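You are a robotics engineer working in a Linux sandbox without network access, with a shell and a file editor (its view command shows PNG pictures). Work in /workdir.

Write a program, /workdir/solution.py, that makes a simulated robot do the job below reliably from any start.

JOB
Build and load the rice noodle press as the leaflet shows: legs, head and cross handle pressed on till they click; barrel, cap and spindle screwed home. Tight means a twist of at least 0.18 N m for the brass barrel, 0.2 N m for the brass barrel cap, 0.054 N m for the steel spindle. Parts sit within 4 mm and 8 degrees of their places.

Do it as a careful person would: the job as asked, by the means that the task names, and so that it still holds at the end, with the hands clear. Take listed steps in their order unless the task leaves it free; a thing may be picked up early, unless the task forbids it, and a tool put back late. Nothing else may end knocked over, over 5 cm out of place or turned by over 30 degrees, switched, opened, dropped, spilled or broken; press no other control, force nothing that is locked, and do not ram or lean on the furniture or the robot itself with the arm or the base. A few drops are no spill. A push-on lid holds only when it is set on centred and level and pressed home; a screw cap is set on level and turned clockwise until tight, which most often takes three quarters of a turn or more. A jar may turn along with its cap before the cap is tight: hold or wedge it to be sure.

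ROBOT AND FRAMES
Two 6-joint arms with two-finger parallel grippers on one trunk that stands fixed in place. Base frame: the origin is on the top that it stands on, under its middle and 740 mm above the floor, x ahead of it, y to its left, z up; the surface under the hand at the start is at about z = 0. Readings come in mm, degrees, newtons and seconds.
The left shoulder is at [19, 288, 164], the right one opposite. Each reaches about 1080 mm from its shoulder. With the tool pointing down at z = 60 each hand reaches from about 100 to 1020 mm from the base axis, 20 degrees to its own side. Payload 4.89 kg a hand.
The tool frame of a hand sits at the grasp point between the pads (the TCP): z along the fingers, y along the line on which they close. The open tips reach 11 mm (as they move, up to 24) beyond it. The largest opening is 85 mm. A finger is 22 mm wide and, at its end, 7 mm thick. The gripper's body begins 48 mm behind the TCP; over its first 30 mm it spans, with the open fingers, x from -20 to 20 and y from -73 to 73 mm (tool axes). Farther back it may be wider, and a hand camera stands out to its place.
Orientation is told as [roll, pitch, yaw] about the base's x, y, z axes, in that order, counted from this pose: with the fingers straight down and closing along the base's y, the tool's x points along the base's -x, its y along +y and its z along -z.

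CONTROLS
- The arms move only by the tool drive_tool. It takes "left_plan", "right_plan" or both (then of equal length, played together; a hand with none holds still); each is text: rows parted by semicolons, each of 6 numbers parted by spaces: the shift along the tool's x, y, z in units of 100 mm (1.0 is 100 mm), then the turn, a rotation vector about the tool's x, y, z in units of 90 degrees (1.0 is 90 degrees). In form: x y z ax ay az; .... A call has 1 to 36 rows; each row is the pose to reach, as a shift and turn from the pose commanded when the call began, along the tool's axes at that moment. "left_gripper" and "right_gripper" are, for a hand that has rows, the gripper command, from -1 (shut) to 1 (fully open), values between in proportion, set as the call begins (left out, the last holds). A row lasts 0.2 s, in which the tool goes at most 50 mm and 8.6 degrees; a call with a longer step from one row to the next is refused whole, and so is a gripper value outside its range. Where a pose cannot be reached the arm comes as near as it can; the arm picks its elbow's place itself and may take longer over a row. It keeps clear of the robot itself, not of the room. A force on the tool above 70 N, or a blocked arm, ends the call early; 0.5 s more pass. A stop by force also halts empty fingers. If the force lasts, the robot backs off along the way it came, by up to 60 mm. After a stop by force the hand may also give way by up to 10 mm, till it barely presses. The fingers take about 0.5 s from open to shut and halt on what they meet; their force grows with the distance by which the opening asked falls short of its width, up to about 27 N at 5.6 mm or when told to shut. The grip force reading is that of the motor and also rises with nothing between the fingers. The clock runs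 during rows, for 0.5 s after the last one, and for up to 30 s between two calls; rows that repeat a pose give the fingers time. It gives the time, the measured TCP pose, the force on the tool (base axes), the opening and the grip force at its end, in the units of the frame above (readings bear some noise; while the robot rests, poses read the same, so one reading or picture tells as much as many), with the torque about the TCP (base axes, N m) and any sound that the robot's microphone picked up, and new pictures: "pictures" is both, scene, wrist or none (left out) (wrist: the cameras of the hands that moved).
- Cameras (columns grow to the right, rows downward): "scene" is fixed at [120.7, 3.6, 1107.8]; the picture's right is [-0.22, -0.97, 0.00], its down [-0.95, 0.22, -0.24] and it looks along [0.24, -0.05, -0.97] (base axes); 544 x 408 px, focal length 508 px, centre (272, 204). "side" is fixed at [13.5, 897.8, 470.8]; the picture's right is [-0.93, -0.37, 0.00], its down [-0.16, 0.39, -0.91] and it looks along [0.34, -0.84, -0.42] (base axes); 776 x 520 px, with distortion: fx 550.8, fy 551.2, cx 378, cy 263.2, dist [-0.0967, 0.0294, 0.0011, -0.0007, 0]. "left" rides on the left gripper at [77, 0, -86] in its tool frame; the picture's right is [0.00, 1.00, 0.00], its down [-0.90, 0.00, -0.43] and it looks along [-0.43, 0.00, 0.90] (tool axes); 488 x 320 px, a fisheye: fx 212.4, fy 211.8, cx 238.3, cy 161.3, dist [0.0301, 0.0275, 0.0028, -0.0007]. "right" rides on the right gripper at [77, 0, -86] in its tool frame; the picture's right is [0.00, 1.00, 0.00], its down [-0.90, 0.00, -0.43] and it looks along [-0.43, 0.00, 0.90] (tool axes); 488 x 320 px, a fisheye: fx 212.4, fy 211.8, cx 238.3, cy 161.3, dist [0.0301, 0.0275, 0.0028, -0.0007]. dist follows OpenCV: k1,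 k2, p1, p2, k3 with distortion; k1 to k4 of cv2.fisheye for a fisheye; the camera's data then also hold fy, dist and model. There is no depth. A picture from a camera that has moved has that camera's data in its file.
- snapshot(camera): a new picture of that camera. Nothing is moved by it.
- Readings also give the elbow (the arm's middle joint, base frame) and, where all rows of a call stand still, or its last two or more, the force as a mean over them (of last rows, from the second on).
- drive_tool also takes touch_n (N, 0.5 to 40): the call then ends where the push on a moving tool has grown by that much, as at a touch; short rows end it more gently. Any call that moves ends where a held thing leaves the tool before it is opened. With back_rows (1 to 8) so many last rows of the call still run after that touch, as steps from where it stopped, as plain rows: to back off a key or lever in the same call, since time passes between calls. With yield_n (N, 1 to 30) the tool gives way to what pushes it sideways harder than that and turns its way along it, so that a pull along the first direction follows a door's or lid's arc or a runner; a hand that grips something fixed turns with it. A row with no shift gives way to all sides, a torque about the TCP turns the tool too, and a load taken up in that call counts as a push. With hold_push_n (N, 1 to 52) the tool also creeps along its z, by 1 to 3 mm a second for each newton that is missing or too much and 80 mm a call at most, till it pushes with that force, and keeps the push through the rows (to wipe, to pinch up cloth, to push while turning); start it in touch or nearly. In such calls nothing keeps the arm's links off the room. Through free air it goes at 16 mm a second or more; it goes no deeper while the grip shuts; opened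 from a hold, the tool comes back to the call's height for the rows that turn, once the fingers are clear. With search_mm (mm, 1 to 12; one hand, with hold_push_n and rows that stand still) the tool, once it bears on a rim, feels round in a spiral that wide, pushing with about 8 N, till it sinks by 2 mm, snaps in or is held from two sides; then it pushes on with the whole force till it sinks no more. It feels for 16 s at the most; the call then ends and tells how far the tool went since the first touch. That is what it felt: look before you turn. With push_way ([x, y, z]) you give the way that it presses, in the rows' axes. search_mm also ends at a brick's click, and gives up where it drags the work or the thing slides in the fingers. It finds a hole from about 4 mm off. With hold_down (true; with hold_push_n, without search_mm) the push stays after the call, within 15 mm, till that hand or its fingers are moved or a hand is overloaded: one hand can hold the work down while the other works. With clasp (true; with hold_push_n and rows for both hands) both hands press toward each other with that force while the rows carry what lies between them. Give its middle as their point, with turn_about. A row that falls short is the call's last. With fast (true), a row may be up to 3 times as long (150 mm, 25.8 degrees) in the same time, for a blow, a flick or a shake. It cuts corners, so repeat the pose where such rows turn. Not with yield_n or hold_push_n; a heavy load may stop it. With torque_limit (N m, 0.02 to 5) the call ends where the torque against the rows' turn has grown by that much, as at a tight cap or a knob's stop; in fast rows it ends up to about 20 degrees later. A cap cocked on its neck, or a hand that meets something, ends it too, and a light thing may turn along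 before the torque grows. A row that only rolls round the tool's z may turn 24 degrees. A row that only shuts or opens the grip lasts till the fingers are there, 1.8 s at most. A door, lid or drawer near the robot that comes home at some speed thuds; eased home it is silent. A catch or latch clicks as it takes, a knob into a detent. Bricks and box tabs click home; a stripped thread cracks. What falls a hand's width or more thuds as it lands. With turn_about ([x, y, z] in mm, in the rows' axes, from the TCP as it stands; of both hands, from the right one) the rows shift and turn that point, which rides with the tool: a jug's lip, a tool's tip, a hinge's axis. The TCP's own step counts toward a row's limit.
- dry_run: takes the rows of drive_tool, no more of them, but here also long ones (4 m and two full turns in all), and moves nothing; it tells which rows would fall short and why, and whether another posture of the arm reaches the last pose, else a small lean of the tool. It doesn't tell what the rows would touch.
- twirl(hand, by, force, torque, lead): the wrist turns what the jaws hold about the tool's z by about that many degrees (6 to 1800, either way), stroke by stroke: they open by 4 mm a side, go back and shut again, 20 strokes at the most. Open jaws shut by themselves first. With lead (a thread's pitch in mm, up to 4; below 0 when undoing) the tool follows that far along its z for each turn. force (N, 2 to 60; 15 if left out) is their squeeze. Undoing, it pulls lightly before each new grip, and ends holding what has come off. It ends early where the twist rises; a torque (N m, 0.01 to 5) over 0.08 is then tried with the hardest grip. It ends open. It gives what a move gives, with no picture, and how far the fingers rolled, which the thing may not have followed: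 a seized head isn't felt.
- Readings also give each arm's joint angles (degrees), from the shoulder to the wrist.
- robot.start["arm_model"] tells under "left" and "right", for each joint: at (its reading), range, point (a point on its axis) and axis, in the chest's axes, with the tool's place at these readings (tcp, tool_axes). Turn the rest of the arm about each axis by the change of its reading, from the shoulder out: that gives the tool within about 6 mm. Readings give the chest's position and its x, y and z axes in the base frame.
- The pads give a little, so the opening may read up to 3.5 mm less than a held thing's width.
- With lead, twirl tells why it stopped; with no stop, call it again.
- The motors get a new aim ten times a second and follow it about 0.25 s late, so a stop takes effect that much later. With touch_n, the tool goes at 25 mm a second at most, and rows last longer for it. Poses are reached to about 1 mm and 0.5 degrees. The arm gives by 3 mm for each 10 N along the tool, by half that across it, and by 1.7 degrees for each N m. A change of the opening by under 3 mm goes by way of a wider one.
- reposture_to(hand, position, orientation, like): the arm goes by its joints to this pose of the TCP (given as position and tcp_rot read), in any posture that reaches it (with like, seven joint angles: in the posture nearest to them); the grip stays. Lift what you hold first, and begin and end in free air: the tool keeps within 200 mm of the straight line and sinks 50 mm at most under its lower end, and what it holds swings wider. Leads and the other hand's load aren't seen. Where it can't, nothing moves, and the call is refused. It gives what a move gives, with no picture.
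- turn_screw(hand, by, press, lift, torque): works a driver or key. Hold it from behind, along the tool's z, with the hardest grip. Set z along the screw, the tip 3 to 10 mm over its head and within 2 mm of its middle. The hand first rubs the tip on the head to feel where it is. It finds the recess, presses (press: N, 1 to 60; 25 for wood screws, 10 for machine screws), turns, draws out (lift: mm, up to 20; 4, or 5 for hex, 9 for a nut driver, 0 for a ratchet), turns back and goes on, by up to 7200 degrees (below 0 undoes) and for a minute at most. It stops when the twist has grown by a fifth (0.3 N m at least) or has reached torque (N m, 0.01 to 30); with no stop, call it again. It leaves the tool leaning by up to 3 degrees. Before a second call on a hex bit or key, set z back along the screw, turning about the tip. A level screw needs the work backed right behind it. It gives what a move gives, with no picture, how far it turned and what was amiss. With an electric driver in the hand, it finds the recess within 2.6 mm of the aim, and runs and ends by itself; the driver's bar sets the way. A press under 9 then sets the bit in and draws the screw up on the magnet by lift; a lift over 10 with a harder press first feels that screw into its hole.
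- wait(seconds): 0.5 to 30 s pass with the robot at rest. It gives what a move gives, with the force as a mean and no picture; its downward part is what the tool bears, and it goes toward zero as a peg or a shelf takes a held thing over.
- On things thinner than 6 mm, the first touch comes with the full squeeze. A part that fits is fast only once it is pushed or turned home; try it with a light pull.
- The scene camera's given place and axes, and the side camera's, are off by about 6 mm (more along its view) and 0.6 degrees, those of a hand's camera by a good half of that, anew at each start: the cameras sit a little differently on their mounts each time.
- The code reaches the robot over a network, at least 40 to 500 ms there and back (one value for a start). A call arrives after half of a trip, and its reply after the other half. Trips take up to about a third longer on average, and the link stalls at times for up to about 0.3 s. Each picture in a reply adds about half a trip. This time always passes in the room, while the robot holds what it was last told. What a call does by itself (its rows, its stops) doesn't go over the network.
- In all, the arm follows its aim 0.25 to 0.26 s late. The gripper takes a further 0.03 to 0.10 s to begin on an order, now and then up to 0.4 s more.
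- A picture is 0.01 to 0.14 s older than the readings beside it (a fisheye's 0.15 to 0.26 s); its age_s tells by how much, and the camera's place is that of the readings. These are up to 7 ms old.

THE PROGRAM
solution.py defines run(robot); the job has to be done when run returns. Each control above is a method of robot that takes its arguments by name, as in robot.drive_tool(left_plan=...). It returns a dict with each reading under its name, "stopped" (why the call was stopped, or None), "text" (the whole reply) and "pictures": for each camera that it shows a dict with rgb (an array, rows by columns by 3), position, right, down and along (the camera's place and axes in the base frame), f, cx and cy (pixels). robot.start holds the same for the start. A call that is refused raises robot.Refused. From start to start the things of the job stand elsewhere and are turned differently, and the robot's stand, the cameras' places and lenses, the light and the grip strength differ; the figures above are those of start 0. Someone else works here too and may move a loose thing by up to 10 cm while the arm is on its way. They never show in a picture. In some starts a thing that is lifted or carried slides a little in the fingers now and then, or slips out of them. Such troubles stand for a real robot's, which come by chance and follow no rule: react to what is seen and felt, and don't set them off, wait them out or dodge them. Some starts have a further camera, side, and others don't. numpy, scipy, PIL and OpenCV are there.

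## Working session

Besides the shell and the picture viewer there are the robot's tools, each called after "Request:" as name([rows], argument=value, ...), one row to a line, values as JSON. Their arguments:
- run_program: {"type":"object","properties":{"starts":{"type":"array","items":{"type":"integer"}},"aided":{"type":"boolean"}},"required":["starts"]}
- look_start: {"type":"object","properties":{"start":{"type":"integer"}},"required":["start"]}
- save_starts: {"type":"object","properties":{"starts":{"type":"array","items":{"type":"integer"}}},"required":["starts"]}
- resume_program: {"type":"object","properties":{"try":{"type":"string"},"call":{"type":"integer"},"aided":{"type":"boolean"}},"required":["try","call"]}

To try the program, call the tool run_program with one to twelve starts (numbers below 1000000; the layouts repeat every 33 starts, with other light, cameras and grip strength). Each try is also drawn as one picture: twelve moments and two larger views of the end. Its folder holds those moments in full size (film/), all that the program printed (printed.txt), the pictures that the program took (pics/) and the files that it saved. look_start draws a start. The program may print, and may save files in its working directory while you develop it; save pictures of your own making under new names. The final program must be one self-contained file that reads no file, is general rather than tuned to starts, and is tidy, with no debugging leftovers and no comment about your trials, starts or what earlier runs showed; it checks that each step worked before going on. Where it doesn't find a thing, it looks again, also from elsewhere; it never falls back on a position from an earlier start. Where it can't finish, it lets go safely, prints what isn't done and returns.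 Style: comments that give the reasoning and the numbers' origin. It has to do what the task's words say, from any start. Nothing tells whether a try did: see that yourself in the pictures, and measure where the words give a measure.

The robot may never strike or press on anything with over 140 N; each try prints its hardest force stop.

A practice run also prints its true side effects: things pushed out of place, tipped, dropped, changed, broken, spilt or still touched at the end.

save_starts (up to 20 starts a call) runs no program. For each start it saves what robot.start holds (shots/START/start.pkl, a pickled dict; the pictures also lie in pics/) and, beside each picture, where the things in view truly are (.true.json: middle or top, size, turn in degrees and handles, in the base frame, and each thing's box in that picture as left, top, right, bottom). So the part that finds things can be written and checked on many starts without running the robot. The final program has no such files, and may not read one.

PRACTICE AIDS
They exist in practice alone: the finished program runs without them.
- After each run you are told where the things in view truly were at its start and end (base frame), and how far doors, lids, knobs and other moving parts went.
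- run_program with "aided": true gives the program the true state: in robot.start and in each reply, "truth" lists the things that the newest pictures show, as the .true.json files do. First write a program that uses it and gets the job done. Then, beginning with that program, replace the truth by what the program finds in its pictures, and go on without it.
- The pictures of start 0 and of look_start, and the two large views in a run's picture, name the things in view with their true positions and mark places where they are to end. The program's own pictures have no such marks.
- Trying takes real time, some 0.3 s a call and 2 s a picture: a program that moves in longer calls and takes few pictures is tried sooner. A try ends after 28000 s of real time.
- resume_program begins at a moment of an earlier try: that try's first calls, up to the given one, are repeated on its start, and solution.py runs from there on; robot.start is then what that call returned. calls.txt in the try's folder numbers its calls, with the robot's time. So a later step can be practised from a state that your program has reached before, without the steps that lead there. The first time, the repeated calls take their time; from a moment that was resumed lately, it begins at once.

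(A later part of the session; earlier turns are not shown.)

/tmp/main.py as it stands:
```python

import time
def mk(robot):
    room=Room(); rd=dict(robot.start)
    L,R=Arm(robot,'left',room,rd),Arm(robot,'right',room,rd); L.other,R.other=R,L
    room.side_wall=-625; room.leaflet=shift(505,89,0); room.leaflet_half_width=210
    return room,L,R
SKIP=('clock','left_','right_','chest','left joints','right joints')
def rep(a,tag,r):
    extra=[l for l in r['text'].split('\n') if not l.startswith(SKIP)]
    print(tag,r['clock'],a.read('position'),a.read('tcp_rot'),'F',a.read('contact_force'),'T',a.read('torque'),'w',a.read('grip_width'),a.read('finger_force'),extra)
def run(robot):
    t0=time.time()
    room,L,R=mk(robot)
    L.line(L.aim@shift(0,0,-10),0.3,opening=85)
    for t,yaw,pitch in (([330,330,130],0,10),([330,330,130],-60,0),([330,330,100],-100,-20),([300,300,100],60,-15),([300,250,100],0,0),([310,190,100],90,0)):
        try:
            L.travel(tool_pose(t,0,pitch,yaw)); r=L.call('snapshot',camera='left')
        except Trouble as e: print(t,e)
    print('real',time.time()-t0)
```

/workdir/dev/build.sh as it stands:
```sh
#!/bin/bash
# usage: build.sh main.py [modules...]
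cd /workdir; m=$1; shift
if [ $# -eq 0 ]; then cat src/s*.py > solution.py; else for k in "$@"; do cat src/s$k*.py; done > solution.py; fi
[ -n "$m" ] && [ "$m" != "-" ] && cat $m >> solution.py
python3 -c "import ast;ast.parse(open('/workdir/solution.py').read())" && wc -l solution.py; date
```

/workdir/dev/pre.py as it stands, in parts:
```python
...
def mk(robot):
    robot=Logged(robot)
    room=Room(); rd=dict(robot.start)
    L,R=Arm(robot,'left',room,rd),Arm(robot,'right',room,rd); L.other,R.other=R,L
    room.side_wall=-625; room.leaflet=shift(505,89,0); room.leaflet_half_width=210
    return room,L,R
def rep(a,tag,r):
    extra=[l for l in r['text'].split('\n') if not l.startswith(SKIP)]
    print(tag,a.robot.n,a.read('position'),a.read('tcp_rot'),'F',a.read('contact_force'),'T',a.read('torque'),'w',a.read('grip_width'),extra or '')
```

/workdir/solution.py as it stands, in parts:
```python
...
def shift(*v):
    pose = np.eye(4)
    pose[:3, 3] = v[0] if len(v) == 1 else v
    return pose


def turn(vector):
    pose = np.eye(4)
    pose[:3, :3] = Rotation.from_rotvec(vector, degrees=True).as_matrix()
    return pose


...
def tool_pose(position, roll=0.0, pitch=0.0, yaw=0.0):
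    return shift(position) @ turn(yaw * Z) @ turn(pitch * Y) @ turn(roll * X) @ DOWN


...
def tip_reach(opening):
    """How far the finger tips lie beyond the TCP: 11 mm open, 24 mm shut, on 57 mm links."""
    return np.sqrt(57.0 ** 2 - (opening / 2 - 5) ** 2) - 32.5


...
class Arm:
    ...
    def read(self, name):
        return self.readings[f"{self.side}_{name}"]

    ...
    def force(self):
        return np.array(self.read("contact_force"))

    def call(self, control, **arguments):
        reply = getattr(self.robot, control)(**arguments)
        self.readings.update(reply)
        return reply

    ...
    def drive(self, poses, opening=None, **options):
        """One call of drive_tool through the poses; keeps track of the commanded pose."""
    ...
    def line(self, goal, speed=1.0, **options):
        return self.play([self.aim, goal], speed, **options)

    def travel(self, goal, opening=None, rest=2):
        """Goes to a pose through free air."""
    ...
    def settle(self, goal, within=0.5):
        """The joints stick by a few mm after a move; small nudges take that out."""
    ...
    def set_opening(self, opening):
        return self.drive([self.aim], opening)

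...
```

```bash
cd /workdir; sed -n 1,36p runs/014_start0/log.txt | cut -c1-200; sed -n 1,40p runs/012_start0/log.txt | cut -c1-170
```

```text
#1 t=123.3 drive_tool {'left_plan': '13r[2.58831 2.05050 -0.92528 -0.32131 0.20265 -0.11090]', 'left_gripper': 0.7882352941176471}
    left [260.7, 392.3, 143.1] [0.1, 19.8, -27.9] F[0.4, 0.4, -1.0] T[-0.02, -0.04, 0.0] w76.3 g0.1
#2 t=124.2 drive_tool {'left_plan': '1r[0.00343 -0.00837 -0.00262 0.00000 0.00000 0.00000]'}
    left [260.4, 391.3, 143.0] [0.1, 19.8, -27.9] F[-0.9, 0.0, -0.7] T[-0.03, -0.02, -0.01] w76.3 g0.0
#3 t=125.2 drive_tool {'left_plan': '1r[0.00500 -0.00120 -0.00279 0.00000 0.00000 0.00000]'}
    left [259.0, 390.9, 143.7] [0.1, 19.8, -27.9] F[0.3, 0.0, 0.2] T[-0.02, 0.02, -0.02] w76.3 g0.1
#4 t=126.1 drive_tool {'left_plan': '1r[-0.00357 0.00586 -0.00065 0.00000 0.00000 0.00000]'}
    left [259.1, 391.0, 143.7] [0.1, 19.8, -27.9] F[0.1, -0.4, -0.6] T[-0.01, 0.0, 0.03] w76.3 g0.1
#5 t=127.0 drive_tool {'left_plan': '1r[-0.00330 0.00491 -0.00056 0.00000 0.00000 0.00000]'}
    left [260.5, 390.7, 143.6] [0.1, 19.8, -27.9] F[0.0, -0.3, 0.5] T[0.0, -0.02, 0.02] w76.3 g0.1
#6 t=129.7 drive_tool {'left_plan': '10r[-0.33609 0.00073 0.94176 0.00037 0.00111 0.00052]'}
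    left [260.0, 391.1, 44.3] [-0.1, 20.1, -27.9] F[0.5, -0.5, -0.7] T[0.0, -0.01, 0.0] w76.3 g0.0
#7 t=130.7 drive_tool {'left_plan': '1r[0.00018 0.00135 0.00516 0.00000 0.00000 0.00000]'}
    left [259.7, 391.0, 43.1] [-0.1, 20.1, -27.9] F[-0.2, 0.0, -1.3] T[-0.01, -0.01, 0.0] w76.3 g0.0
#8 t=131.6 drive_tool {'left_plan': '1r[0.00163 0.00294 -0.00326 0.00000 0.00000 0.00000]'}
    left [260.0, 392.0, 43.3] [-0.1, 20.1, -27.9] F[0.4, 0.9, -0.8] T[0.02, -0.01, -0.01] w76.3 g0.1
#9 t=132.5 drive_tool {'left_plan': '1r[-0.00018 -0.00423 -0.00242 0.00000 0.00000 0.00000]'}
    left [260.0, 391.9, 43.2] [-0.1, 20.1, -27.9] F[0.8, 0.3, 0.4] T[0.02, -0.02, 0.05] w76.3 g0.0
#10 t=133.4 drive_tool {'left_plan': '1r[0.00037 -0.00361 -0.00296 0.00000 0.00000 0.00000]'}
    left [260.2, 391.0, 44.5] [-0.1, 20.1, -27.9] F[0.0, -0.9, -0.1] T[0.0, -0.01, 0.02] w76.3 g0.0
#11 t=135.1 drive_tool {'left_plan': '1r[0.00000 0.00000 0.00000 0.00000 0.00000 0.00000]', 'left_gripper': -1.0}
    left [260.2, 390.9, 44.5] [0.0, 20.1, -27.9] F[0.1, -0.1, -0.6] T[0.05, -0.03, 0.0] w60.4 g26.4
#12 t=138.6 drive_tool {'pictures': 'wrist', 'left_plan': '14r[0.44653 -0.00013 -1.21620 -0.00075 -0.00056 0.00052]'}
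    left [258.2, 392.5, 172.8] [0.0, 20.1, -27.9] F[0.2, -0.9, -3.3] T[-0.02, -0.01, 0.03] w60.4 g26.9
#13 t=142.3 drive_tool {'left_plan': '14r[-2.29720 -3.06980 -0.64456 0.09501 -0.00000 -0.26103]'}
    left [325.3, 7.2, 156.0] [0.0, 20.0, -3.0] F[-0.6, 0.1, -2.9] T[0.03, -0.01, 0.01] w60.4 g27.0
#14 t=144.4 drive_tool {'left_plan': '7r[-0.12313 0.00000 0.33829 0.00000 0.00000 0.00000]'}
    left [325.0, 8.0, 120.5] [0.0, 20.0, -3.0] F[0.1, 0.3, -2.8] T[0.02, 0.0, 0.0] w60.4 g27.0
#15 t=145.3 drive_tool {'left_plan': '1r[-0.00707 0.00490 0.00401 0.00000 0.00000 0.00000]'}
    left [326.0, 9.6, 119.3] [0.0, 20.0, -3.0] F[0.7, 0.4, -3.3] T[-0.02, -0.01, 0.0] w60.4 g26.8
#16 t=146.2 drive_tool {'left_plan': '1r[0.00182 -0.00665 -0.00170 0.00000 0.00000 0.00000]'}
    left [326.0, 9.6, 119.4] [0.0, 20.0, -3.0] F[0.6, -0.2, -2.8] T[-0.03, -0.03, 0.02] w60.4 g26.7
#17 t=147.2 drive_tool {'left_plan': '1r[0.00158 -0.00665 -0.00104 0.00000 0.00000 0.00000]'}
    left [326.3, 8.3, 119.5] [0.0, 20.0, -3.0] F[-0.3, 0.0, -3.7] T[0.0, -0.03, -0.01] w60.4 g27.4
#18 t=148.1 drive_tool {'left_plan': '1r[0.00376 0.00233 0.00050 0.00000 0.00000 0.00000]'}
    left [324.9, 7.5, 119.7] [0.0, 20.0, -3.1] F[1.1, -0.7, -2.7] T[-0.03, -0.03, 0.01] w60.4 g26.8
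#1 t=2.8 drive_tool {'left_plan': '10r[1.31988 0.64130 1.96400 0.00000 -0.00000 0.00111]', 'left_gripper': 0.05882352941176472}
    left [416.4, 191.8, 131.3] [0.0, 0.0, 0.0] F[0.4, -0.2, 0.2] T[-0.03, -0.01, 0.01] w45.2 g0.1
#2 t=3.9 drive_tool {'left_plan': '2r[0.01680 0.00140 0.00910 0.00000 0.00000 0.00000]'}
    left [413.4, 191.5, 129.4] [0.0, 0.0, 0.0] F[-0.4, 0.8, -0.6] T[0.01, 0.0, 0.02] w45.2 g0.1
#3 t=4.8 drive_tool {'left_plan': '1r[-0.00420 0.00350 -0.00420 0.00000 0.00000 0.00000]'}
    left [412.7, 192.5, 129.5] [0.0, 0.0, 0.0] F[0.1, 0.2, -0.1] T[-0.04, 0.01, 0.02] w45.2 g0.0
#4 t=5.7 drive_tool {'left_plan': '1r[-0.00910 -0.00350 -0.00350 0.00000 0.00000 0.00000]'}
    left [413.6, 192.2, 129.1] [0.0, 0.0, 0.0] F[-0.4, -0.3, 0.2] T[0.0, 0.0, 0.02] w45.2 g0.0
#5 t=6.6 drive_tool {'left_plan': '1r[-0.00280 -0.00140 -0.00630 0.00000 0.00000 0.00000]'}
    left [414.6, 192.2, 130.8] [0.0, 0.0, 0.0] F[0.4, -0.5, -0.5] T[0.01, 0.0, 0.02] w45.2 g0.1
#6 t=8.8 drive_tool {'left_plan': '7r[0.00300 -0.00100 0.56400 0.00000 0.00000 0.00000]'}
    left [414.2, 191.1, 74.8] [0.0, 0.0, 0.0] F[0.0, 0.7, -0.4] T[0.0, 0.01, -0.01] w45.2 g0.0
#7 t=9.7 drive_tool {'left_plan': '1r[0.00140 0.00630 0.00560 0.00000 0.00000 0.00000]'}
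    left [412.5, 192.7, 74.8] [-0.1, 0.0, 0.0] F[-0.2, 0.2, -0.9] T[-0.02, 0.0, 0.0] w45.2 g0.1
#8 t=10.8 drive_tool {'left_plan': '2r[-0.01050 -0.00489 0.00561 0.00000 0.00000 0.00000]'}
    left [413.6, 192.2, 73.3] [0.0, 0.0, 0.0] F[-0.2, 0.1, 0.1] T[0.0, 0.01, 0.01] w45.2 g0.1
#9 t=11.8 drive_tool {'left_plan': '1r[-0.00280 -0.00140 -0.00490 0.00000 0.00000 0.00000]'}
    left [414.6, 191.8, 73.2] [0.0, 0.0, 0.0] F[-0.4, 0.0, 0.0] T[0.05, -0.02, 0.01] w45.2 g0.1
#10 t=12.7 drive_tool {'left_plan': '1r[0.00420 0.00140 -0.00560 0.00000 0.00000 0.00000]'}
    left [414.6, 191.8, 73.2] [0.0, 0.0, 0.0] F[0.9, -0.8, 0.4] T[-0.01, -0.01, -0.01] w45.2 g0.0
#11 t=13.8 drive_tool {'left_plan': '1r[0.00000 0.00000 0.00000 0.00000 0.00000 0.00000]', 'left_gripper': -1.0}
    left [414.5, 191.8, 73.3] [0.0, 0.0, 0.0] F[-0.2, 0.4, 0.9] T[0.02, 0.01, 0.0] w16.9 g26.7
#12 t=16.1 drive_tool {'left_plan': '8r[0.00300 0.00100 -0.76400 0.00000 0.00000 0.00000]'}
    left [414.6, 192.4, 151.1] [0.0, 0.0, 0.0] F[0.1, 0.4, -1.0] T[-0.02, -0.01, 0.02] w16.9 g26.3
#13 t=18.7 drive_tool {'left_plan': '9r[0.22099 -1.86768 0.00000 -0.00000 0.00000 0.00000]'}
    left [393.0, 5.7, 151.8] [0.0, 0.0, 0.0] F[0.1, 0.3, -1.8] T[-0.01, -0.01, -0.03] w16.9 g26.9
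#14 t=20.8 drive_tool {'left_plan': '7r[0.00000 0.00000 0.62000 0.00000 -0.00000 -0.00000]'}
    left [391.4, 4.2, 88.5] [0.0, 0.0, 0.0] F[-0.3, -0.3, -0.9] T[0.01, 0.0, 0.01] w16.9 g27.1
#15 t=21.7 drive_tool {'left_plan': '1r[-0.00351 0.00722 0.00350 0.00000 0.00000 0.00000]'}
    left [392.6, 5.1, 88.2] [0.0, 0.0, 0.0] F[-0.4, 0.1, -0.3] T[0.01, 0.01, 0.01] w16.9 g26.8
#16 t=22.7 drive_tool {'left_plan': '1r[0.00489 0.00092 0.00140 0.00000 0.00000 0.00000]'}
    left [391.8, 5.3, 87.8] [0.0, 0.0, 0.0] F[-0.4, -0.7, -0.9] T[0.01, 0.01, 0.02] w16.9 g27.0
#17 t=25.3 drive_tool {'touch_n': 12, 'left_plan': '9r[-0.00051 -0.00034 0.21900 0.00000 0.00000 0.00000]'}
    left [391.8, 5.4, 70.7] [0.0, -0.1, 0.1] F[0.8, 0.1, 1.2] T[0.02, -0.06, 0.0] w16.9 g27.0
    >> ['heard: snap', "stopped in row 9 (left hand): the force on the tool changed by as much as was asked; the commanded pose now lies on the row's line, as far along a
#18 t=26.6 drive_tool {'left_plan': '1r[0.00000 0.00000 0.00000 0.00000 0.00000 0.00000]', 'left_gripper': 0.05882352941176472}
    left [391.8, 5.4, 70.6] [0.0, -0.1, 0.1] F[-0.2, 0.1, -0.7] T[0.0, -0.02, 0.01] w44.9 g0.1
#19 t=28.9 drive_tool {'left_plan': '8r[-0.00239 -0.00168 -0.79300 0.00000 0.00111 0.00111]'}
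    left [391.4, 6.8, 150.5] [0.0, -0.1, 0.1] F[0.4, -0.6, -0.2] T[0.01, 0.02, 0.02] w44.9 g0.0
#20 t=31.9 drive_tool {'left_plan': '11r[-0.22099 2.56768 0.20000 -0.00000 0.00000 0.00000]', 'left_gripper': 0.05882352941176472}
```

```bash
cd /workdir; cat >> dev/pre.py <<'EOF'
def tr(a,*names):
    r=a.robot.snapshot(camera='side')
    for t in r.get('truth') or []:
        if any(n in t['name'] for n in names): print('   truth',t['name'],t['centre'],t['yaw'],t['tilt'],t['foot_top_z'])
def go(a,T,op=None):
    a.travel(T,opening=op); a.settle(T,0.9)
EOF
cat > dev/main_mech3.py <<'EOF'
B=np.array([319.3,9,0])
def run(robot):
    room,L,R=mk(robot)
    r=L.line(shift(0,0,-20)@L.aim,0.05,touch_n=5); rep(L,'head touch',r); tr(L,'head')
    r=L.drive([L.aim]*8,hold_push_n=18,push_way=list(-L.aim[2,:3])); rep(L,'head push',r); tr(L,'head')
    r=L.drive([L.aim]*8,hold_push_n=30,push_way=list(-L.aim[2,:3]),pictures='wrist'); rep(L,'head push',r); tr(L,'head')
    r=L.set_opening(76); rep(L,'open',r); L.line(shift(0,0,80)@L.aim,0.5,pictures='wrist'); tr(L,'head','base')
EOF
dev/build.sh dev/pre.py 1 4; cat dev/main_mech3.py >> solution.py
```

```text
513 solution.py
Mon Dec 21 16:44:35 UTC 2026
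```

Request:
resume_program(try="014_start0", call=92, aided=true)

```text
start 0: the program ran to its end; ended at 160 s after 9 calls; force stops 0; side effects: none; picture: runs/015_start0/film.png
truly, at the start (base frame, mm): noodle press base middle [320.0, 9.0, 11.0], turned -93.0 degrees; noodle dish middle [230.0, 188.0, 21.0], turned -143.0 degrees; pierced brass disc middle [238.0, -150.0, 23.0], turned -90.0 degrees; rice dough roll middle [428.0, -364.0, 29.0], turned -73.0 degrees; wooden piston middle [168.0, -163.0, 13.0], turned 173.0 degrees; steel leg middle [413.0, 332.0, 50.0], turned -89.0 degrees; steel leg middle [414.0, 262.0, 50.0], turned -89.0 degrees; steel leg middle [414.0, 192.0, 50.0], turned -89.0 degrees; three-armed press head middle [270.0, 386.0, 24.0], turned -118.0 degrees; brass barrel middle [422.0, -219.0, 46.0], turned 165.0 degrees; brass barrel cap middle [246.0, -234.0, 23.0], turned -135.0 degrees; steel spindle middle [393.0, -126.0, 44.0], turned 117.0 degrees; cross handle middle [323.0, -295.0, 27.0], turned -90.0 degrees; noodle press leaflet middle [601.0, 89.0, 133.0], turned -92.0 degrees; press barrel board middle [328.0, -240.0, 17.0], turned -90.0 degrees; press frame board middle [323.0, 282.0, 12.0], turned -89.0 degrees
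truly, at the end (base frame, mm): noodle press base middle [319.0, 9.0, 11.0], turned -93.0 degrees; noodle dish middle [321.0, 9.0, 19.0], turned -143.0 degrees; pierced brass disc middle [238.0, -150.0, 23.0], turned -90.0 degrees; rice dough roll middle [428.0, -364.0, 29.0], turned -73.0 degrees; wooden piston middle [168.0, -163.0, 13.0], turned 173.0 degrees; steel leg middle [280.0, -51.0, 47.0], turned -89.0 degrees; steel leg middle [286.0, 73.0, 47.0], turned -89.0 degrees; steel leg middle [391.0, 6.0, 47.0], turned -89.0 degrees; three-armed press head middle [337.0, 8.0, 85.0], turned -93.0 degrees; brass barrel middle [422.0, -219.0, 46.0], turned 165.0 degrees; brass barrel cap middle [246.0, -234.0, 23.0], turned -135.0 degrees; steel spindle middle [393.0, -126.0, 44.0], turned 117.0 degrees; cross handle middle [323.0, -295.0, 27.0], turned -90.0 degrees; press barrel board middle [328.0, -240.0, 17.0], turned -90.0 degrees; noodle press leaflet middle [601.0, 89.0, 133.0], turned -92.0 degrees; press frame board middle [323.0, 281.0, 12.0], turned -89.0 degrees
head touch 1 [324.8, 8.5, 112.7] [0.0, 19.7, -3.3] F [0.5, 0.4, -3.9] T [0.03, 0.0, 0.01] w 60.4 ['heard: pop, pop', "stopped in row 7 (left hand): the force on the tool changed by as much as was asked; the commanded pose now lies on the row's line, as far along as the tool got"]
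   truth three-armed press head [335.0, 8.0, 91.0] -93.0 2 [76.0, 105.0]
head push 3 [326.2, 8.7, 105.4] [0.1, 20.2, -3.2] F [-0.5, 5.1, 14.6] T [0.04, 0.07, -0.03] w 60.4 ['heard: pop, snap']
   truth three-armed press head [337.0, 8.0, 85.0] -93.0 0 [73.0, 96.0]
head push 5 [326.2, 8.8, 93.9] [0.1, 20.5, -3.2] F [-2.9, 6.6, 25.9] T [0.14, 0.29, 0.01] w 60.4 
   truth three-armed press head [337.0, 8.0, 85.0] -93.0 0 [73.0, 96.0]
open 7 [326.2, 8.8, 94.0] [0.1, 20.5, -3.2] F [0.0, -0.3, 0.5] T [-0.03, -0.01, 0.01] w 75.7 
   truth noodle press base [319.0, 9.0, 11.0] -93.0 0 [0.0, 21.0]
   truth three-armed press head [337.0, 8.0, 85.0] -93.0 0 [73.0, 96.0]
```

```bash
cd /workdir; cat >> dev/pre.py <<'EOF'
B=np.array([319.3,8.7,0])
def pick(a,xy,tipz,width,op,yaw=0):
    T=tool_pose([xy[0],xy[1],tipz+tip_reach(width)],0,0,yaw)
    go(a,shift(0,0,130-T[2,3])@T,op); a.line(T,0.4); a.settle(T,0.9); r=a.set_opening(0); rep(a,'grip',r)
    a.line(shift(0,0,120)@T,0.4); return T
def over(a,z,yaw=0):
    P=tool_pose(B+Z*z,0,0,yaw)
    if a.aim[2,3]<z+30: a.line(shift(0,0,z+30-a.aim[2,3])@a.aim)
    a.travel(shift(0,0,30)@P); a.line(shift(0,0,4)@P,0.3); a.settle(shift(0,0,4)@P,0.7); return P
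EOF
cat > dev/main_mech3.py <<'EOF'
def run(robot):
    room,L,R=mk(robot)
    L.travel(tool_pose([420,400,260]))
    pick(R,(238,-150),22.5,50,66)
    P=over(R,96+2.5+20.9); R.call('snapshot',camera='right')
    r=R.line(shift(0,0,-8)@P,0.05,touch_n=4); rep(R,'disc touch',r); tr(R,'disc')
    r=R.set_opening(60); rep(R,'open',r); R.line(shift(0,0,60)@R.aim,0.5,pictures='wrist'); tr(R,'disc')
    pick(R,(422,-219),55,51,70)
    P=over(R,96+43+20.8); R.call('snapshot',camera='right')
    r=R.line(shift(0,0,-20)@P,0.05,touch_n=4); rep(R,'barrel touch',r); tr(R,'barrel')
    for k in range(3):
        r=R.call('twirl',hand='right',by=180,force=30,torque=0.25,lead=2); rep(R,'twirl',r); tr(R,'brass barrel','base')
EOF
dev/build.sh dev/pre.py 1 4; cat dev/main_mech3.py >> solution.py; tail -2 runs/015_start0/calls.txt
```

```text
522 solution.py
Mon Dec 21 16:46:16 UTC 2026
100 159.9 s drive_tool
101 160.2 s snapshot
```

Request:
resume_program(try="015_start0", call=101, aided=true)

```text
start 0: the program ran to its end; ended at 253 s after 40 calls; force stops 0; side effects: np barrel is still touched; picture: runs/016_start0/film.png
truly, at the start (base frame, mm): noodle press base middle [320.0, 9.0, 11.0], turned -93.0 degrees; noodle dish middle [230.0, 188.0, 21.0], turned -143.0 degrees; pierced brass disc middle [238.0, -150.0, 23.0], turned -90.0 degrees; rice dough roll middle [428.0, -364.0, 29.0], turned -73.0 degrees; wooden piston middle [168.0, -163.0, 13.0], turned 173.0 degrees; steel leg middle [413.0, 332.0, 50.0], turned -89.0 degrees; steel leg middle [414.0, 262.0, 50.0], turned -89.0 degrees; steel leg middle [414.0, 192.0, 50.0], turned -89.0 degrees; three-armed press head middle [270.0, 386.0, 24.0], turned -118.0 degrees; brass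 barrel middle [422.0, -219.0, 46.0], turned 165.0 degrees; brass barrel cap middle [246.0, -234.0, 23.0], turned -135.0 degrees; steel spindle middle [393.0, -126.0, 44.0], turned 117.0 degrees; cross handle middle [323.0, -295.0, 27.0], turned -90.0 degrees; noodle press leaflet middle [601.0, 89.0, 133.0], turned -92.0 degrees; press barrel board middle [328.0, -240.0, 17.0], turned -90.0 degrees; press frame board middle [323.0, 282.0, 12.0], turned -89.0 degrees
truly, at the end (base frame, mm): noodle press base middle [319.0, 9.0, 11.0], turned -93.0 degrees; noodle dish middle [321.0, 9.0, 19.0], turned -143.0 degrees; pierced brass disc middle [238.0, -146.0, 23.0], turned -92.0 degrees; rice dough roll middle [428.0, -364.0, 29.0], turned -73.0 degrees; wooden piston middle [168.0, -163.0, 13.0], turned 173.0 degrees; steel leg middle [280.0, -51.0, 47.0], turned -90.0 degrees; steel leg middle [286.0, 73.0, 47.0], turned -89.0 degrees; steel leg middle [391.0, 6.0, 47.0], turned -89.0 degrees; three-armed press head middle [337.0, 8.0, 85.0], turned -93.0 degrees; brass barrel middle [319.0, 9.0, 124.0], turned 152.0 degrees; brass barrel cap middle [246.0, -234.0, 23.0], turned -135.0 degrees; steel spindle middle [393.0, -126.0, 44.0], turned 117.0 degrees; cross handle middle [323.0, -295.0, 27.0], turned -90.0 degrees; press barrel board middle [328.0, -240.0, 17.0], turned -90.0 degrees; noodle press leaflet middle [601.0, 89.0, 133.0], turned -92.0 degrees; press frame board middle [323.0, 281.0, 12.0], turned -89.0 degrees
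grip 6 [237.3, -150.5, 44.0] [0.2, -0.2, 0.3] F [0.0, 0.0, 1.3] T [-0.01, -0.02, 0.01] w 50.0 
disc touch 15 [320.4, 8.5, 110.7] [0.1, 0.1, -0.2] F [0.3, 0.2, 0.6] T [-0.01, 0.0, -0.03] w 0.1 
   truth pierced brass disc [238.0, -146.0, 23.0] -92.0 0 [20.0, 26.0]
open 17 [320.2, 7.3, 115.1] [0.0, -0.1, 0.0] F [-3.1, -2.5, 10.6] T [-0.24, 0.02, -0.03] w 53.2 ['heard: snap, snap']
   truth pierced brass disc [238.0, -146.0, 23.0] -92.0 0 [20.0, 26.0]
grip 24 [422.3, -218.8, 75.4] [-0.1, 0.0, 0.0] F [0.3, 0.1, 0.0] T [0.0, 0.02, 0.0] w 50.4 
barrel touch 33 [318.6, 8.0, 157.2] [-0.1, 0.0, 0.0] F [0.9, 0.4, -2.5] T [-0.02, -0.03, -0.04] w 50.4 ['heard: pop, pop, pop', "stopped in row 6 (right hand): the force on the tool changed by as much as was asked; the commanded pose now lies on the row's line, as far along as the tool got"]
   truth brass barrel [319.0, 8.0, 128.0] 167.0 0 [94.0, 162.0]
   truth brass barrel cap [246.0, -234.0, 23.0] -135.0 0 [12.0, 34.0]
   truth press barrel board [328.0, -240.0, 17.0] -90.0 0 [0.0, 34.0]
twirl 35 [319.0, 8.2, 156.7] [0.1, 0.4, 0.0] F [-2.2, 0.9, -0.6] T [0.1, 0.1, -0.04] w 50.0 ['heard: pop, snap', 'fingers rolled: 180.0', 'strokes: 3', 'stopped: it has come off its thread and is still held']
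   truth noodle press base [319.0, 9.0, 11.0] -93.0 0 [0.0, 21.0]
   truth brass barrel [320.0, 8.0, 126.0] -13.0 1 [92.0, 161.0]
   truth brass barrel cap [246.0, -234.0, 23.0] -135.0 0 [12.0, 34.0]
twirl 37 [318.7, 8.9, 155.4] [0.4, 0.2, 70.0] F [-0.1, -0.4, 0.0] T [-0.03, 0.02, 0.04] w 50.0 ['heard: snap', 'fingers rolled: 110.0', 'strokes: 3', 'stopped: it has come off its thread and is still held']
   truth noodle press base [319.0, 9.0, 11.0] -93.0 0 [0.0, 21.0]
   truth brass barrel [319.0, 9.0, 125.0] -122.0 0 [91.0, 159.0]
   truth brass barrel cap [246.0, -234.0, 23.0] -135.0 0 [12.0, 34.0]
twirl 39 [319.0, 8.5, 154.6] [0.0, 0.5, -16.1] F [0.2, -1.0, 0.4] T [0.12, -0.01, 0.02] w 50.0 ['heard: pop, pop', 'fingers rolled: 86.0', 'strokes: 2', 'stopped: it has come off its thread and is still held']
   truth noodle press base [319.0, 9.0, 11.0] -93.0 0 [0.0, 21.0]
   truth brass barrel [319.0, 9.0, 124.0] 152.0 0 [90.0, 159.0]
   truth brass barrel cap [246.0, -234.0, 23.0] -135.0 0 [12.0, 34.0]
```

```bash
cd /workdir; cut -c1-260 runs/009_start0/printed.txt | grep -v "^down\|^grip\|^up" ; grep -n -A1 "gripper': -1.0\|#7 \|#8 \|#9 " runs/016_start0/log.txt | cut -c1-200 | head -20
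```

```text
touch 20.0 [392.9, 6.8, 80.0] [0.0, 0.0, 0.0] F [0.0, -0.7, -0.8] T [0.0, -0.02, -0.02] w 16.7 26.4 ["stopped in row 6 (left hand): the force on the tool changed by as much as was asked; the commanded pose now lies on the row's line, as far along as the tool g
push5 21.9 [392.8, 6.2, 78.8] [-0.4, 0.1, 0.0] F [-3.2, -3.2, 4.1] T [-0.15, 0.1, 0.01] w 16.7 26.9 []
push10 23.8 [392.2, 5.7, 71.4] [-0.2, 0.2, 0.0] F [-5.9, -2.8, 6.6] T [-0.02, 0.07, -0.01] w 16.7 27.2 ['heard: snap']
push15 25.7 [392.2, 5.7, 71.4] [-0.2, 0.2, -0.1] F [-7.8, -2.5, 15.6] T [0.0, 0.19, -0.03] w 16.7 26.4 []
push20 27.7 [392.3, 5.7, 71.4] [-0.3, 0.2, -0.1] F [-8.2, -2.5, 18.7] T [0.03, 0.19, -0.01] w 16.7 27.1 []
push25 29.6 [393.0, 5.6, 68.3] [-0.2, 0.0, 0.0] F [-5.3, 0.5, 19.8] T [0.08, 0.13, 0.01] w 16.7 26.4 []
push30 31.5 [394.9, 5.5, 59.0] [-0.2, -0.2, 0.0] F [-2.5, 1.1, 20.8] T [0.08, 0.11, 0.0] w 16.7 26.7 []
wait 32.7 [394.9, 5.5, 59.0] [-0.2, -0.2, 0.0] F [-1.7, 0.4, 19.7] T [0.06, 0.11, 0.0] w 16.7 27.1 []
pull 34.2 [394.8, 5.5, 59.0] [-0.3, -0.2, 0.0] F [0.9, -1.8, 14.0] T [0.01, 0.07, 0.0] w 16.7 26.5 []
open 35.8 [394.9, 5.5, 58.9] [-0.2, -0.2, 0.0] F [-0.1, 0.9, 0.6] T [-0.02, -0.01, 0.04] w 44.6 0.1 []
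touch 58.6 [285.3, 75.5, 81.5] [0.1, 0.0, 0.0] F [-0.1, -0.4, 1.1] T [0.01, 0.0, 0.01] w 16.7 27.1 ["stopped in row 5 (left hand): the force on the tool changed by as much as was asked; the commanded pose now lies on the row's line, as far along as the tool go
search 63.5 [287.8, 73.1, 71.4] [0.0, -0.6, 0.0] F [0.4, -0.4, 1.0] T [-0.01, -0.02, 0.02] w 16.7 27.0 ['the left tool went since the first touch: [2.1, -2.3, -10.1]', 'heard: snap', 'stopped in row 6 (left hand): it sank and bears again, or is held from two s
wait 64.7 [287.8, 73.1, 71.5] [-0.1, -0.6, 0.0] F [-0.3, -0.1, 1.1] T [0.02, 0.02, 0.02] w 16.7 27.0 []
pull 66.1 [287.9, 73.0, 72.4] [-0.2, -0.7, 0.0] F [-0.5, -0.5, 3.0] T [0.02, -0.02, -0.01] w 16.7 26.9 ['heard: pop', "stopped in row 3 (left hand): the force on the tool changed by as much as was asked; the commanded pose now lies on the row's line, as far al
open 67.2 [287.6, 73.1, 71.3] [-0.2, -0.6, 0.0] F [-1.2, -0.8, -0.4] T [-0.01, -0.02, -0.03] w 44.9 0.1 []
touch 88.9 [278.9, -54.3, 81.0] [0.1, 0.0, 0.0] F [0.5, 0.4, 0.5] T [-0.03, 0.05, -0.01] w 16.8 26.6 ["stopped in row 5 (left hand): the force on the tool changed by as much as was asked; the commanded pose now lies on the row's line, as far along as the tool 
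search 101.0 [281.7, -51.4, 69.4] [0.2, -1.4, -0.7] F [0.7, 0.2, 1.0] T [-0.01, 0.0, -0.01] w 16.8 27.3 ['the left tool went since the first touch: [2.2, 2.8, -11.6]', 'heard: snap', 'stopped in row 6 (left hand): it sank and bears again, or is held from two s
wait 102.2 [281.7, -51.4, 69.4] [0.2, -1.4, -0.7] F [-1.5, -0.5, 0.0] T [0.02, -0.01, 0.01] w 16.8 26.6 []
pull 103.6 [281.7, -51.5, 69.4] [0.2, -1.4, -0.7] F [-0.4, 0.4, -0.4] T [0.02, 0.01, -0.02] w 16.8 26.5 ["stopped in row 4 (left hand): the force on the tool changed by as much as was asked; the commanded pose now lies on the row's line, as far along as the to
open 104.8 [281.7, -51.5, 69.4] [0.2, -1.4, -0.7] F [0.0, 0.1, 0.3] T [-0.01, 0.01, 0.04] w 44.8 0.2 []
real 155.4880039691925
11:#6 t=174.2 drive_tool {'right_plan': '1r[0.00000 0.00000 0.00000 0.00000 0.00000 0.00000]', 'right_gripper': -1.0}
12-    right [237.3, -150.5, 44.0] [0.2, -0.2, 0.3] F[0.0, 0.0, 1.3] T[-0.01, -0.02, 0.01] w50.0 g26.9
13:#7 t=176.8 drive_tool {'right_plan': '11r[-0.00005 0.00560 -1.19837 0.00111 0.00055 0.00167]'}
14-    right [238.0, -149.7, 152.9] [0.1, 0.0, -0.2] F[0.5, 0.1, -0.5] T[0.02, -0.01, 0.03] w0.1 g22.1
--
16:#8 t=179.4 drive_tool {'right_plan': '9r[-0.80747 1.58676 0.03777 0.00111 0.00000 -0.00222]'}
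17-    right [317.8, 7.9, 147.4] [0.1, 0.1, -0.2] F[-0.1, 0.1, -0.3] T[0.01, 0.02, 0.0] w0.1 g21.4
18:#9 t=181.3 drive_tool {'right_plan': '6r[0.00000 0.00000 0.26000 -0.00000 -0.00000 0.00000]'}
19-    right [318.5, 7.1, 124.1] [0.1, 0.1, -0.2] F[0.2, 0.1, -0.6] T[0.0, 0.01, -0.03] w0.1 g21.5
--
49:#24 t=202.1 drive_tool {'right_plan': '1r[0.00000 0.00000 0.00000 0.00000 0.00000 0.00000]', 'right_gripper': -1.0}
50-    right [422.3, -218.8, 75.4] [-0.1, 0.0, 0.0] F[0.3, 0.1, 0.0] T[0.0, 0.02, 0.0] w50.4 g26.9
```

```bash
cd /workdir; cat > dev/main_mech3.py <<'EOF'
def run(robot):
    room,L,R=mk(robot)
    r=R.line(shift(0,0,8)@R.aim,0.05); rep(R,'lift',r); tr(R,'brass barrel','base','head')
    r=R.line(shift(0,0,-8)@R.aim,0.05); rep(R,'lower',r)
    for k in range(14):
        r=R.drive([R.aim@turn(Z*a)@shift(0,0,a/360*3) for a in (10,20,30,40,50,60)],torque_limit=0.3); rep(R,'turn',r)
        t=[t for t in R.robot.snapshot(camera='side')['truth'] if t['name'] in('brass barrel','noodle press base')]; print('    ',[(u['yaw'],u['foot_top_z']) for u in t])
        if r['stopped']: break
        if k%2==1:
            R.set_opening(60); R.drive([R.aim@turn(-Z*a) for a in range(20,121,20)]); R.set_opening(0)
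EOF
dev/build.sh dev/pre.py 1 4; cat dev/main_mech3.py >> solution.py; tail -2 runs/016_start0/calls.txt
```

```text
522 solution.py
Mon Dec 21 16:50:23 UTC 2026
140 252.2 s twirl
141 252.4 s snapshot
```

Request:
resume_program(try="016_start0", call=141, aided=true)

```text
start 0: the program ran to its end; ended at 313 s after 52 calls; force stops 0; side effects: np barrel is still touched; picture: runs/017_start0/film.png
truly, at the start (base frame, mm): noodle press base middle [320.0, 9.0, 11.0], turned -93.0 degrees; noodle dish middle [230.0, 188.0, 21.0], turned -143.0 degrees; pierced brass disc middle [238.0, -150.0, 23.0], turned -90.0 degrees; rice dough roll middle [428.0, -364.0, 29.0], turned -73.0 degrees; wooden piston middle [168.0, -163.0, 13.0], turned 173.0 degrees; steel leg middle [413.0, 332.0, 50.0], turned -89.0 degrees; steel leg middle [414.0, 262.0, 50.0], turned -89.0 degrees; steel leg middle [414.0, 192.0, 50.0], turned -89.0 degrees; three-armed press head middle [270.0, 386.0, 24.0], turned -118.0 degrees; brass barrel middle [422.0, -219.0, 46.0], turned 165.0 degrees; brass barrel cap middle [246.0, -234.0, 23.0], turned -135.0 degrees; steel spindle middle [393.0, -126.0, 44.0], turned 117.0 degrees; cross handle middle [323.0, -295.0, 27.0], turned -90.0 degrees; noodle press leaflet middle [601.0, 89.0, 133.0], turned -92.0 degrees; press barrel board middle [328.0, -240.0, 17.0], turned -90.0 degrees; press frame board middle [323.0, 282.0, 12.0], turned -89.0 degrees
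truly, at the end (base frame, mm): noodle press base middle [319.0, 9.0, 11.0], turned -93.0 degrees; noodle dish middle [320.0, 9.0, 19.0], turned -143.0 degrees; pierced brass disc middle [320.0, 9.0, 83.0], turned -91.0 degrees; rice dough roll middle [428.0, -364.0, 29.0], turned -73.0 degrees; wooden piston middle [168.0, -163.0, 13.0], turned 173.0 degrees; steel leg middle [280.0, -52.0, 47.0], turned -88.0 degrees; steel leg middle [286.0, 73.0, 47.0], turned -89.0 degrees; steel leg middle [391.0, 5.0, 47.0], turned -94.0 degrees; three-armed press head middle [337.0, 8.0, 85.0], turned -93.0 degrees; brass barrel middle [319.0, 9.0, 121.0], turned -93.0 degrees; brass barrel cap middle [246.0, -234.0, 23.0], turned -135.0 degrees; steel spindle middle [393.0, -126.0, 44.0], turned 117.0 degrees; cross handle middle [323.0, -295.0, 27.0], turned -90.0 degrees; press barrel board middle [328.0, -240.0, 17.0], turned -90.0 degrees; noodle press leaflet middle [601.0, 89.0, 133.0], turned -92.0 degrees; press frame board middle [323.0, 281.0, 12.0], turned -89.0 degrees
.01, 0.03] w 50.2 ['heard: pop, pop']
   truth noodle press base [319.0, 9.0, 11.0] -93.0 0 [0.0, 21.0]
   truth three-armed press head [337.0, 7.0, 90.0] -93.0 0 [79.0, 102.0]
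   truth brass barrel [319.0, 8.0, 132.0] 27.0 0 [98.0, 166.0]
   truth brass barrel cap [246.0, -234.0, 23.0] -135.0 0 [12.0, 34.0]
lower 3 [317.6, 7.3, 169.2] [-0.1, 0.2, 38.8] F [-0.7, -1.8, 1.4] T [-0.13, 0.04, -0.06] w 50.2 
turn 4 [317.4, 8.1, 169.1] [0.1, 0.1, -21.3] F [0.0, 3.3, 2.5] T [0.01, -0.02, 0.0] w 50.2 ['heard: pop']
     [(-93.0, [0.0, 21.0]), (-33.0, [92.0, 160.0])]
turn 6 [318.0, 8.5, 169.4] [0.2, 0.1, -81.4] F [2.3, 5.5, 2.9] T [0.0, 0.05, 0.0] w 50.2 
     [(-93.0, [0.0, 21.0]), (-93.0, [92.0, 161.0])]
turn 11 [316.5, 8.6, 168.8] [0.2, 0.0, -21.5] F [-0.2, 4.9, 0.2] T [0.24, -0.08, 0.04] w 50.9 
     [(-93.0, [0.0, 21.0]), (-153.0, [92.0, 160.0])]
turn 13 [318.1, 9.0, 168.5] [0.0, 0.3, -81.4] F [1.8, 5.3, 1.4] T [0.19, -0.01, 0.04] w 50.9 
     [(-93.0, [0.0, 21.0]), (147.0, [91.0, 160.0])]
turn 18 [317.6, 8.0, 167.1] [0.2, 0.1, -21.2] F [0.6, 3.4, 2.3] T [0.22, 0.0, 0.01] w 50.8 ['heard: pop, snap']
     [(-93.0, [0.0, 21.0]), (86.0, [90.0, 158.0])]
turn 20 [318.1, 7.9, 167.6] [0.2, 0.0, -81.4] F [0.6, 3.7, 3.3] T [-0.01, 0.05, 0.0] w 50.8 
     [(-93.0, [0.0, 21.0]), (26.0, [90.0, 159.0])]
turn 25 [318.1, 6.9, 165.6] [0.2, 0.1, -21.0] F [-1.2, 1.2, -0.3] T [0.02, 0.04, 0.0] w 50.1 
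     [(-93.0, [0.0, 21.0]), (-33.0, [90.0, 159.0])]
turn 27 [317.2, 8.5, 165.7] [0.4, 0.0, -81.5] F [2.3, 3.2, -0.2] T [0.02, -0.03, 0.04] w 50.1 
     [(-93.0, [0.0, 21.0]), (-93.0, [90.0, 159.0])]
turn 32 [317.9, 8.7, 165.2] [0.0, 0.1, -21.4] F [-1.2, 2.8, 0.1] T [0.19, -0.11, -0.01] w 50.8 
     [(-93.0, [0.0, 21.0]), (-154.0, [90.0, 158.0])]
turn 34 [317.6, 9.1, 164.4] [0.3, -0.1, -81.4] F [1.9, 4.5, 1.2] T [0.13, -0.1, -0.03] w 50.8 
     [(-93.0, [0.0, 21.0]), (147.0, [89.0, 158.0])]
turn 39 [317.6, 8.4, 164.2] [0.4, 0.1, -21.6] F [-0.1, 2.3, 1.5] T [0.23, -0.06, 0.02] w 50.6 
     [(-93.0, [0.0, 21.0]), (86.0, [89.0, 157.0])]
turn 41 [318.2, 8.1, 164.0] [0.4, 0.0, -81.3] F [2.9, 3.0, -0.3] T [0.16, -0.26, 0.04] w 50.6 
     [(-93.0, [0.0, 21.0]), (26.0, [88.0, 158.0])]
turn 46 [318.0, 7.6, 162.9] [0.1, 0.2, -21.2] F [0.2, 0.7, 0.4] T [0.2, -0.02, 0.05] w 50.2 ['heard: pop, pop']
     [(-93.0, [0.0, 21.0]), (-33.0, [88.0, 156.0])]
turn 48 [317.8, 8.3, 163.3] [0.4, 0.0, -81.4] F [1.8, 3.7, -0.2] T [0.14, -0.13, 0.01] w 50.2 
     [(-93.0, [0.0, 21.0]), (-93.0, [88.0, 157.0])]
```

```bash
cd /workdir; head -8 runs/017_start0/log.txt | cut -c1-220; cat > dev/main_mech3.py <<'EOF'
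def run(robot):
    room,L,R=mk(robot)
    def w(tag,r):
        h=[l for l in r['text'].split('\n') if l.startswith('heard')]
        print(tag,L.read('position')[2],L.read('contact_force'),h or '')
    for k in range(5):
        w('down',L.drive([shift(0,0,-0.7)@L.aim]*5))
    for k in range(22):
        w('up',L.drive([shift(0,0,0.7)@L.aim]*5))
    tr(L,'leg','base')
    for k in range(20):
        w('down',L.drive([shift(0,0,-0.7)@L.aim]*5))
EOF
dev/build.sh dev/pre.py 1 4; cat dev/main_mech3.py >> solution.py
```

```text
#1 t=239.8 drive_tool {'right_plan': '8r[0.00014 -0.00014 -0.08000 0.00000 0.00000 0.00000]'}
    right [316.8, 6.7, 175.3] [-0.1, 0.1, 38.8] F[0.3, -0.3, -7.2] T[0.01, -0.01, 0.03] w50.2 g26.8
    >> ['heard: pop, pop']
#2 t=None snapshot {'camera': 'side'}
    >> ['taken']
#3 t=242.5 drive_tool {'right_plan': '8r[-0.00014 0.00014 0.08000 0.00000 0.00000 0.00000]'}
    right [317.6, 7.3, 169.2] [-0.1, 0.2, 38.8] F[-0.7, -1.8, 1.4] T[-0.13, 0.04, -0.06] w50.2 g26.5
#4 t=244.4 drive_tool {'torque_limit': 0.3, 'right_plan': '6r[-0.00000 0.00000 0.00500 -0.00000 0.00000 0.66667]'}
522 solution.py
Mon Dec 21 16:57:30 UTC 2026
```

Request:
resume_program(try="012_start0", call=17, aided=true)

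```text
start 0: the program ran to its end; ended at 106 s after 48 calls; force stops 0; side effects: np leg2 is still touched; picture: runs/018_start0/film.png
truly, at the start (base frame, mm): noodle press base middle [320.0, 9.0, 11.0], turned -93.0 degrees; noodle dish middle [230.0, 188.0, 21.0], turned -143.0 degrees; pierced brass disc middle [238.0, -150.0, 23.0], turned -90.0 degrees; rice dough roll middle [428.0, -364.0, 29.0], turned -73.0 degrees; wooden piston middle [168.0, -163.0, 13.0], turned 173.0 degrees; steel leg middle [413.0, 332.0, 50.0], turned -89.0 degrees; steel leg middle [414.0, 262.0, 50.0], turned -89.0 degrees; steel leg middle [414.0, 192.0, 50.0], turned -89.0 degrees; three-armed press head middle [270.0, 386.0, 24.0], turned -118.0 degrees; brass barrel middle [422.0, -219.0, 46.0], turned 165.0 degrees; brass barrel cap middle [246.0, -234.0, 23.0], turned -135.0 degrees; steel spindle middle [393.0, -126.0, 44.0], turned 117.0 degrees; cross handle middle [323.0, -295.0, 27.0], turned -90.0 degrees; noodle press leaflet middle [601.0, 89.0, 133.0], turned -92.0 degrees; press barrel board middle [328.0, -240.0, 17.0], turned -90.0 degrees; press frame board middle [323.0, 282.0, 12.0], turned -89.0 degrees
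truly, at the end (base frame, mm): noodle press base middle [320.0, 9.0, 11.0], turned -93.0 degrees; noodle dish middle [230.0, 187.0, 21.0], turned -143.0 degrees; pierced brass disc middle [238.0, -150.0, 23.0], turned -90.0 degrees; rice dough roll middle [428.0, -364.0, 29.0], turned -73.0 degrees; wooden piston middle [168.0, -163.0, 13.0], turned 173.0 degrees; steel leg middle [413.0, 332.0, 50.0], turned -89.0 degrees; steel leg middle [413.0, 262.0, 50.0], turned -89.0 degrees; steel leg middle [392.0, 6.0, 47.0], turned -89.0 degrees; three-armed press head middle [270.0, 386.0, 24.0], turned -118.0 degrees; brass barrel middle [422.0, -219.0, 46.0], turned 165.0 degrees; brass barrel cap middle [246.0, -234.0, 23.0], turned -135.0 degrees; steel spindle middle [393.0, -126.0, 44.0], turned 117.0 degrees; cross handle middle [323.0, -295.0, 27.0], turned -90.0 degrees; noodle press leaflet middle [601.0, 89.0, 133.0], turned -92.0 degrees; press barrel board middle [328.0, -240.0, 17.0], turned -90.0 degrees; press frame board middle [323.0, 281.0, 12.0], turned -89.0 degrees
down 71.2 [-0.1, 0.2, -0.4] 
down 71.2 [-1.4, 1.2, 3.1] 
down 71.2 [-0.2, -0.2, 2.7] 
down 71.2 [-1.3, 1.4, 4.3] 
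down 71.2 [-1.6, 1.5, 8.0] 
up 71.2 [-1.8, 2.0, 8.0] 
up 71.2 [-2.1, 1.1, 5.9] 
up 71.2 [-0.1, -0.2, 2.8] 
up 71.2 [0.3, -0.2, 0.6] 
up 71.2 [2.5, 0.4, -0.4] 
up 71.2 [3.8, -2.0, -3.3] 
up 71.2 [-0.4, -4.2, -3.5] 
up 71.2 [0.4, -4.5, -5.8] 
up 73.9 [0.5, -0.4, -0.9] ['heard: pop']
up 75.1 [0.4, 0.4, -1.0] 
up 75.6 [-1.5, 0.9, -0.7] 
up 76.3 [-0.7, 0.0, -0.1] 
up 77.3 [0.6, 0.1, -0.6] 
up 77.9 [-0.4, -0.1, -0.6] 
up 78.5 [0.7, -1.2, -0.9] 
up 79.7 [0.0, 0.0, -1.6] 
up 79.7 [0.1, 0.2, -1.7] 
up 80.7 [-0.1, 0.1, -1.5] 
up 81.5 [-0.3, -1.0, -1.5] 
up 81.1 [-0.2, 0.2, -0.7] 
up 82.6 [0.6, 0.2, -1.9] 
up 83.6 [0.0, 0.2, -1.2] 
   truth noodle press base [320.0, 9.0, 11.0] -93.0 0 [0.0, 21.0]
   truth steel leg [413.0, 332.0, 50.0] -89.0 0 [14.0, 86.0]
   truth steel leg [413.0, 262.0, 50.0] -89.0 0 [14.0, 86.0]
   truth steel leg [391.0, 5.0, 59.0] -89.0 0 [23.0, 95.0]
down 83.1 [0.5, -0.4, -1.6] 
down 81.8 [-0.2, 0.4, -0.7] 
down 81.4 [-0.1, 0.0, -1.3] 
down 79.9 [0.3, 0.1, -1.6] 
down 78.8 [0.7, -1.0, -0.7] 
down 78.5 [-0.4, 0.2, -0.5] 
down 78.5 [0.0, 0.1, -0.5] 
down 78.3 [-0.1, 0.3, -0.3] 
down 76.4 [0.0, 1.1, -1.0] 
down 75.9 [0.4, -0.9, -1.0] 
down 74.5 [-0.4, 0.5, -0.5] 
down 74.5 [-0.6, -0.6, -1.3] 
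down 74.0 [-0.3, -0.6, -1.7] 
down 72.5 [-0.1, 0.2, -0.3] 
down 73.2 [1.4, -1.1, -0.5] 
down 72.1 [-0.3, -0.6, 0.3] 
down 72.2 [-0.1, -0.1, -0.1] 
down 72.1 [-0.3, -0.2, 2.0] 
down 72.1 [-0.1, -0.2, 2.1] 
down 71.1 [-2.2, 1.1, 5.0] ['heard: snap']
```

```bash
cd /workdir; cat > dev/main_mech3.py <<'EOF'
def run(robot):
    room,L,R=mk(robot)
    def w(tag,r):
        h=[l for l in r['text'].split('\n') if l.startswith('heard')]
        print(tag,L.read('position'),L.read('contact_force'),L.read('torque'),*h)
    for k in range(26):
        w('dn',L.drive([shift(0,0,-1.0)@L.aim]*4))
        if L.force[2]>19: break
    tr(L,'leg','head')
    for k in range(16):
        w('up',L.drive([shift(0,0,1.0)@L.aim]*4))
    tr(L,'leg','head','base')
EOF
dev/build.sh dev/pre.py 1 4; cat dev/main_mech3.py >> solution.py
```

```text
522 solution.py
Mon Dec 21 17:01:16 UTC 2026
```

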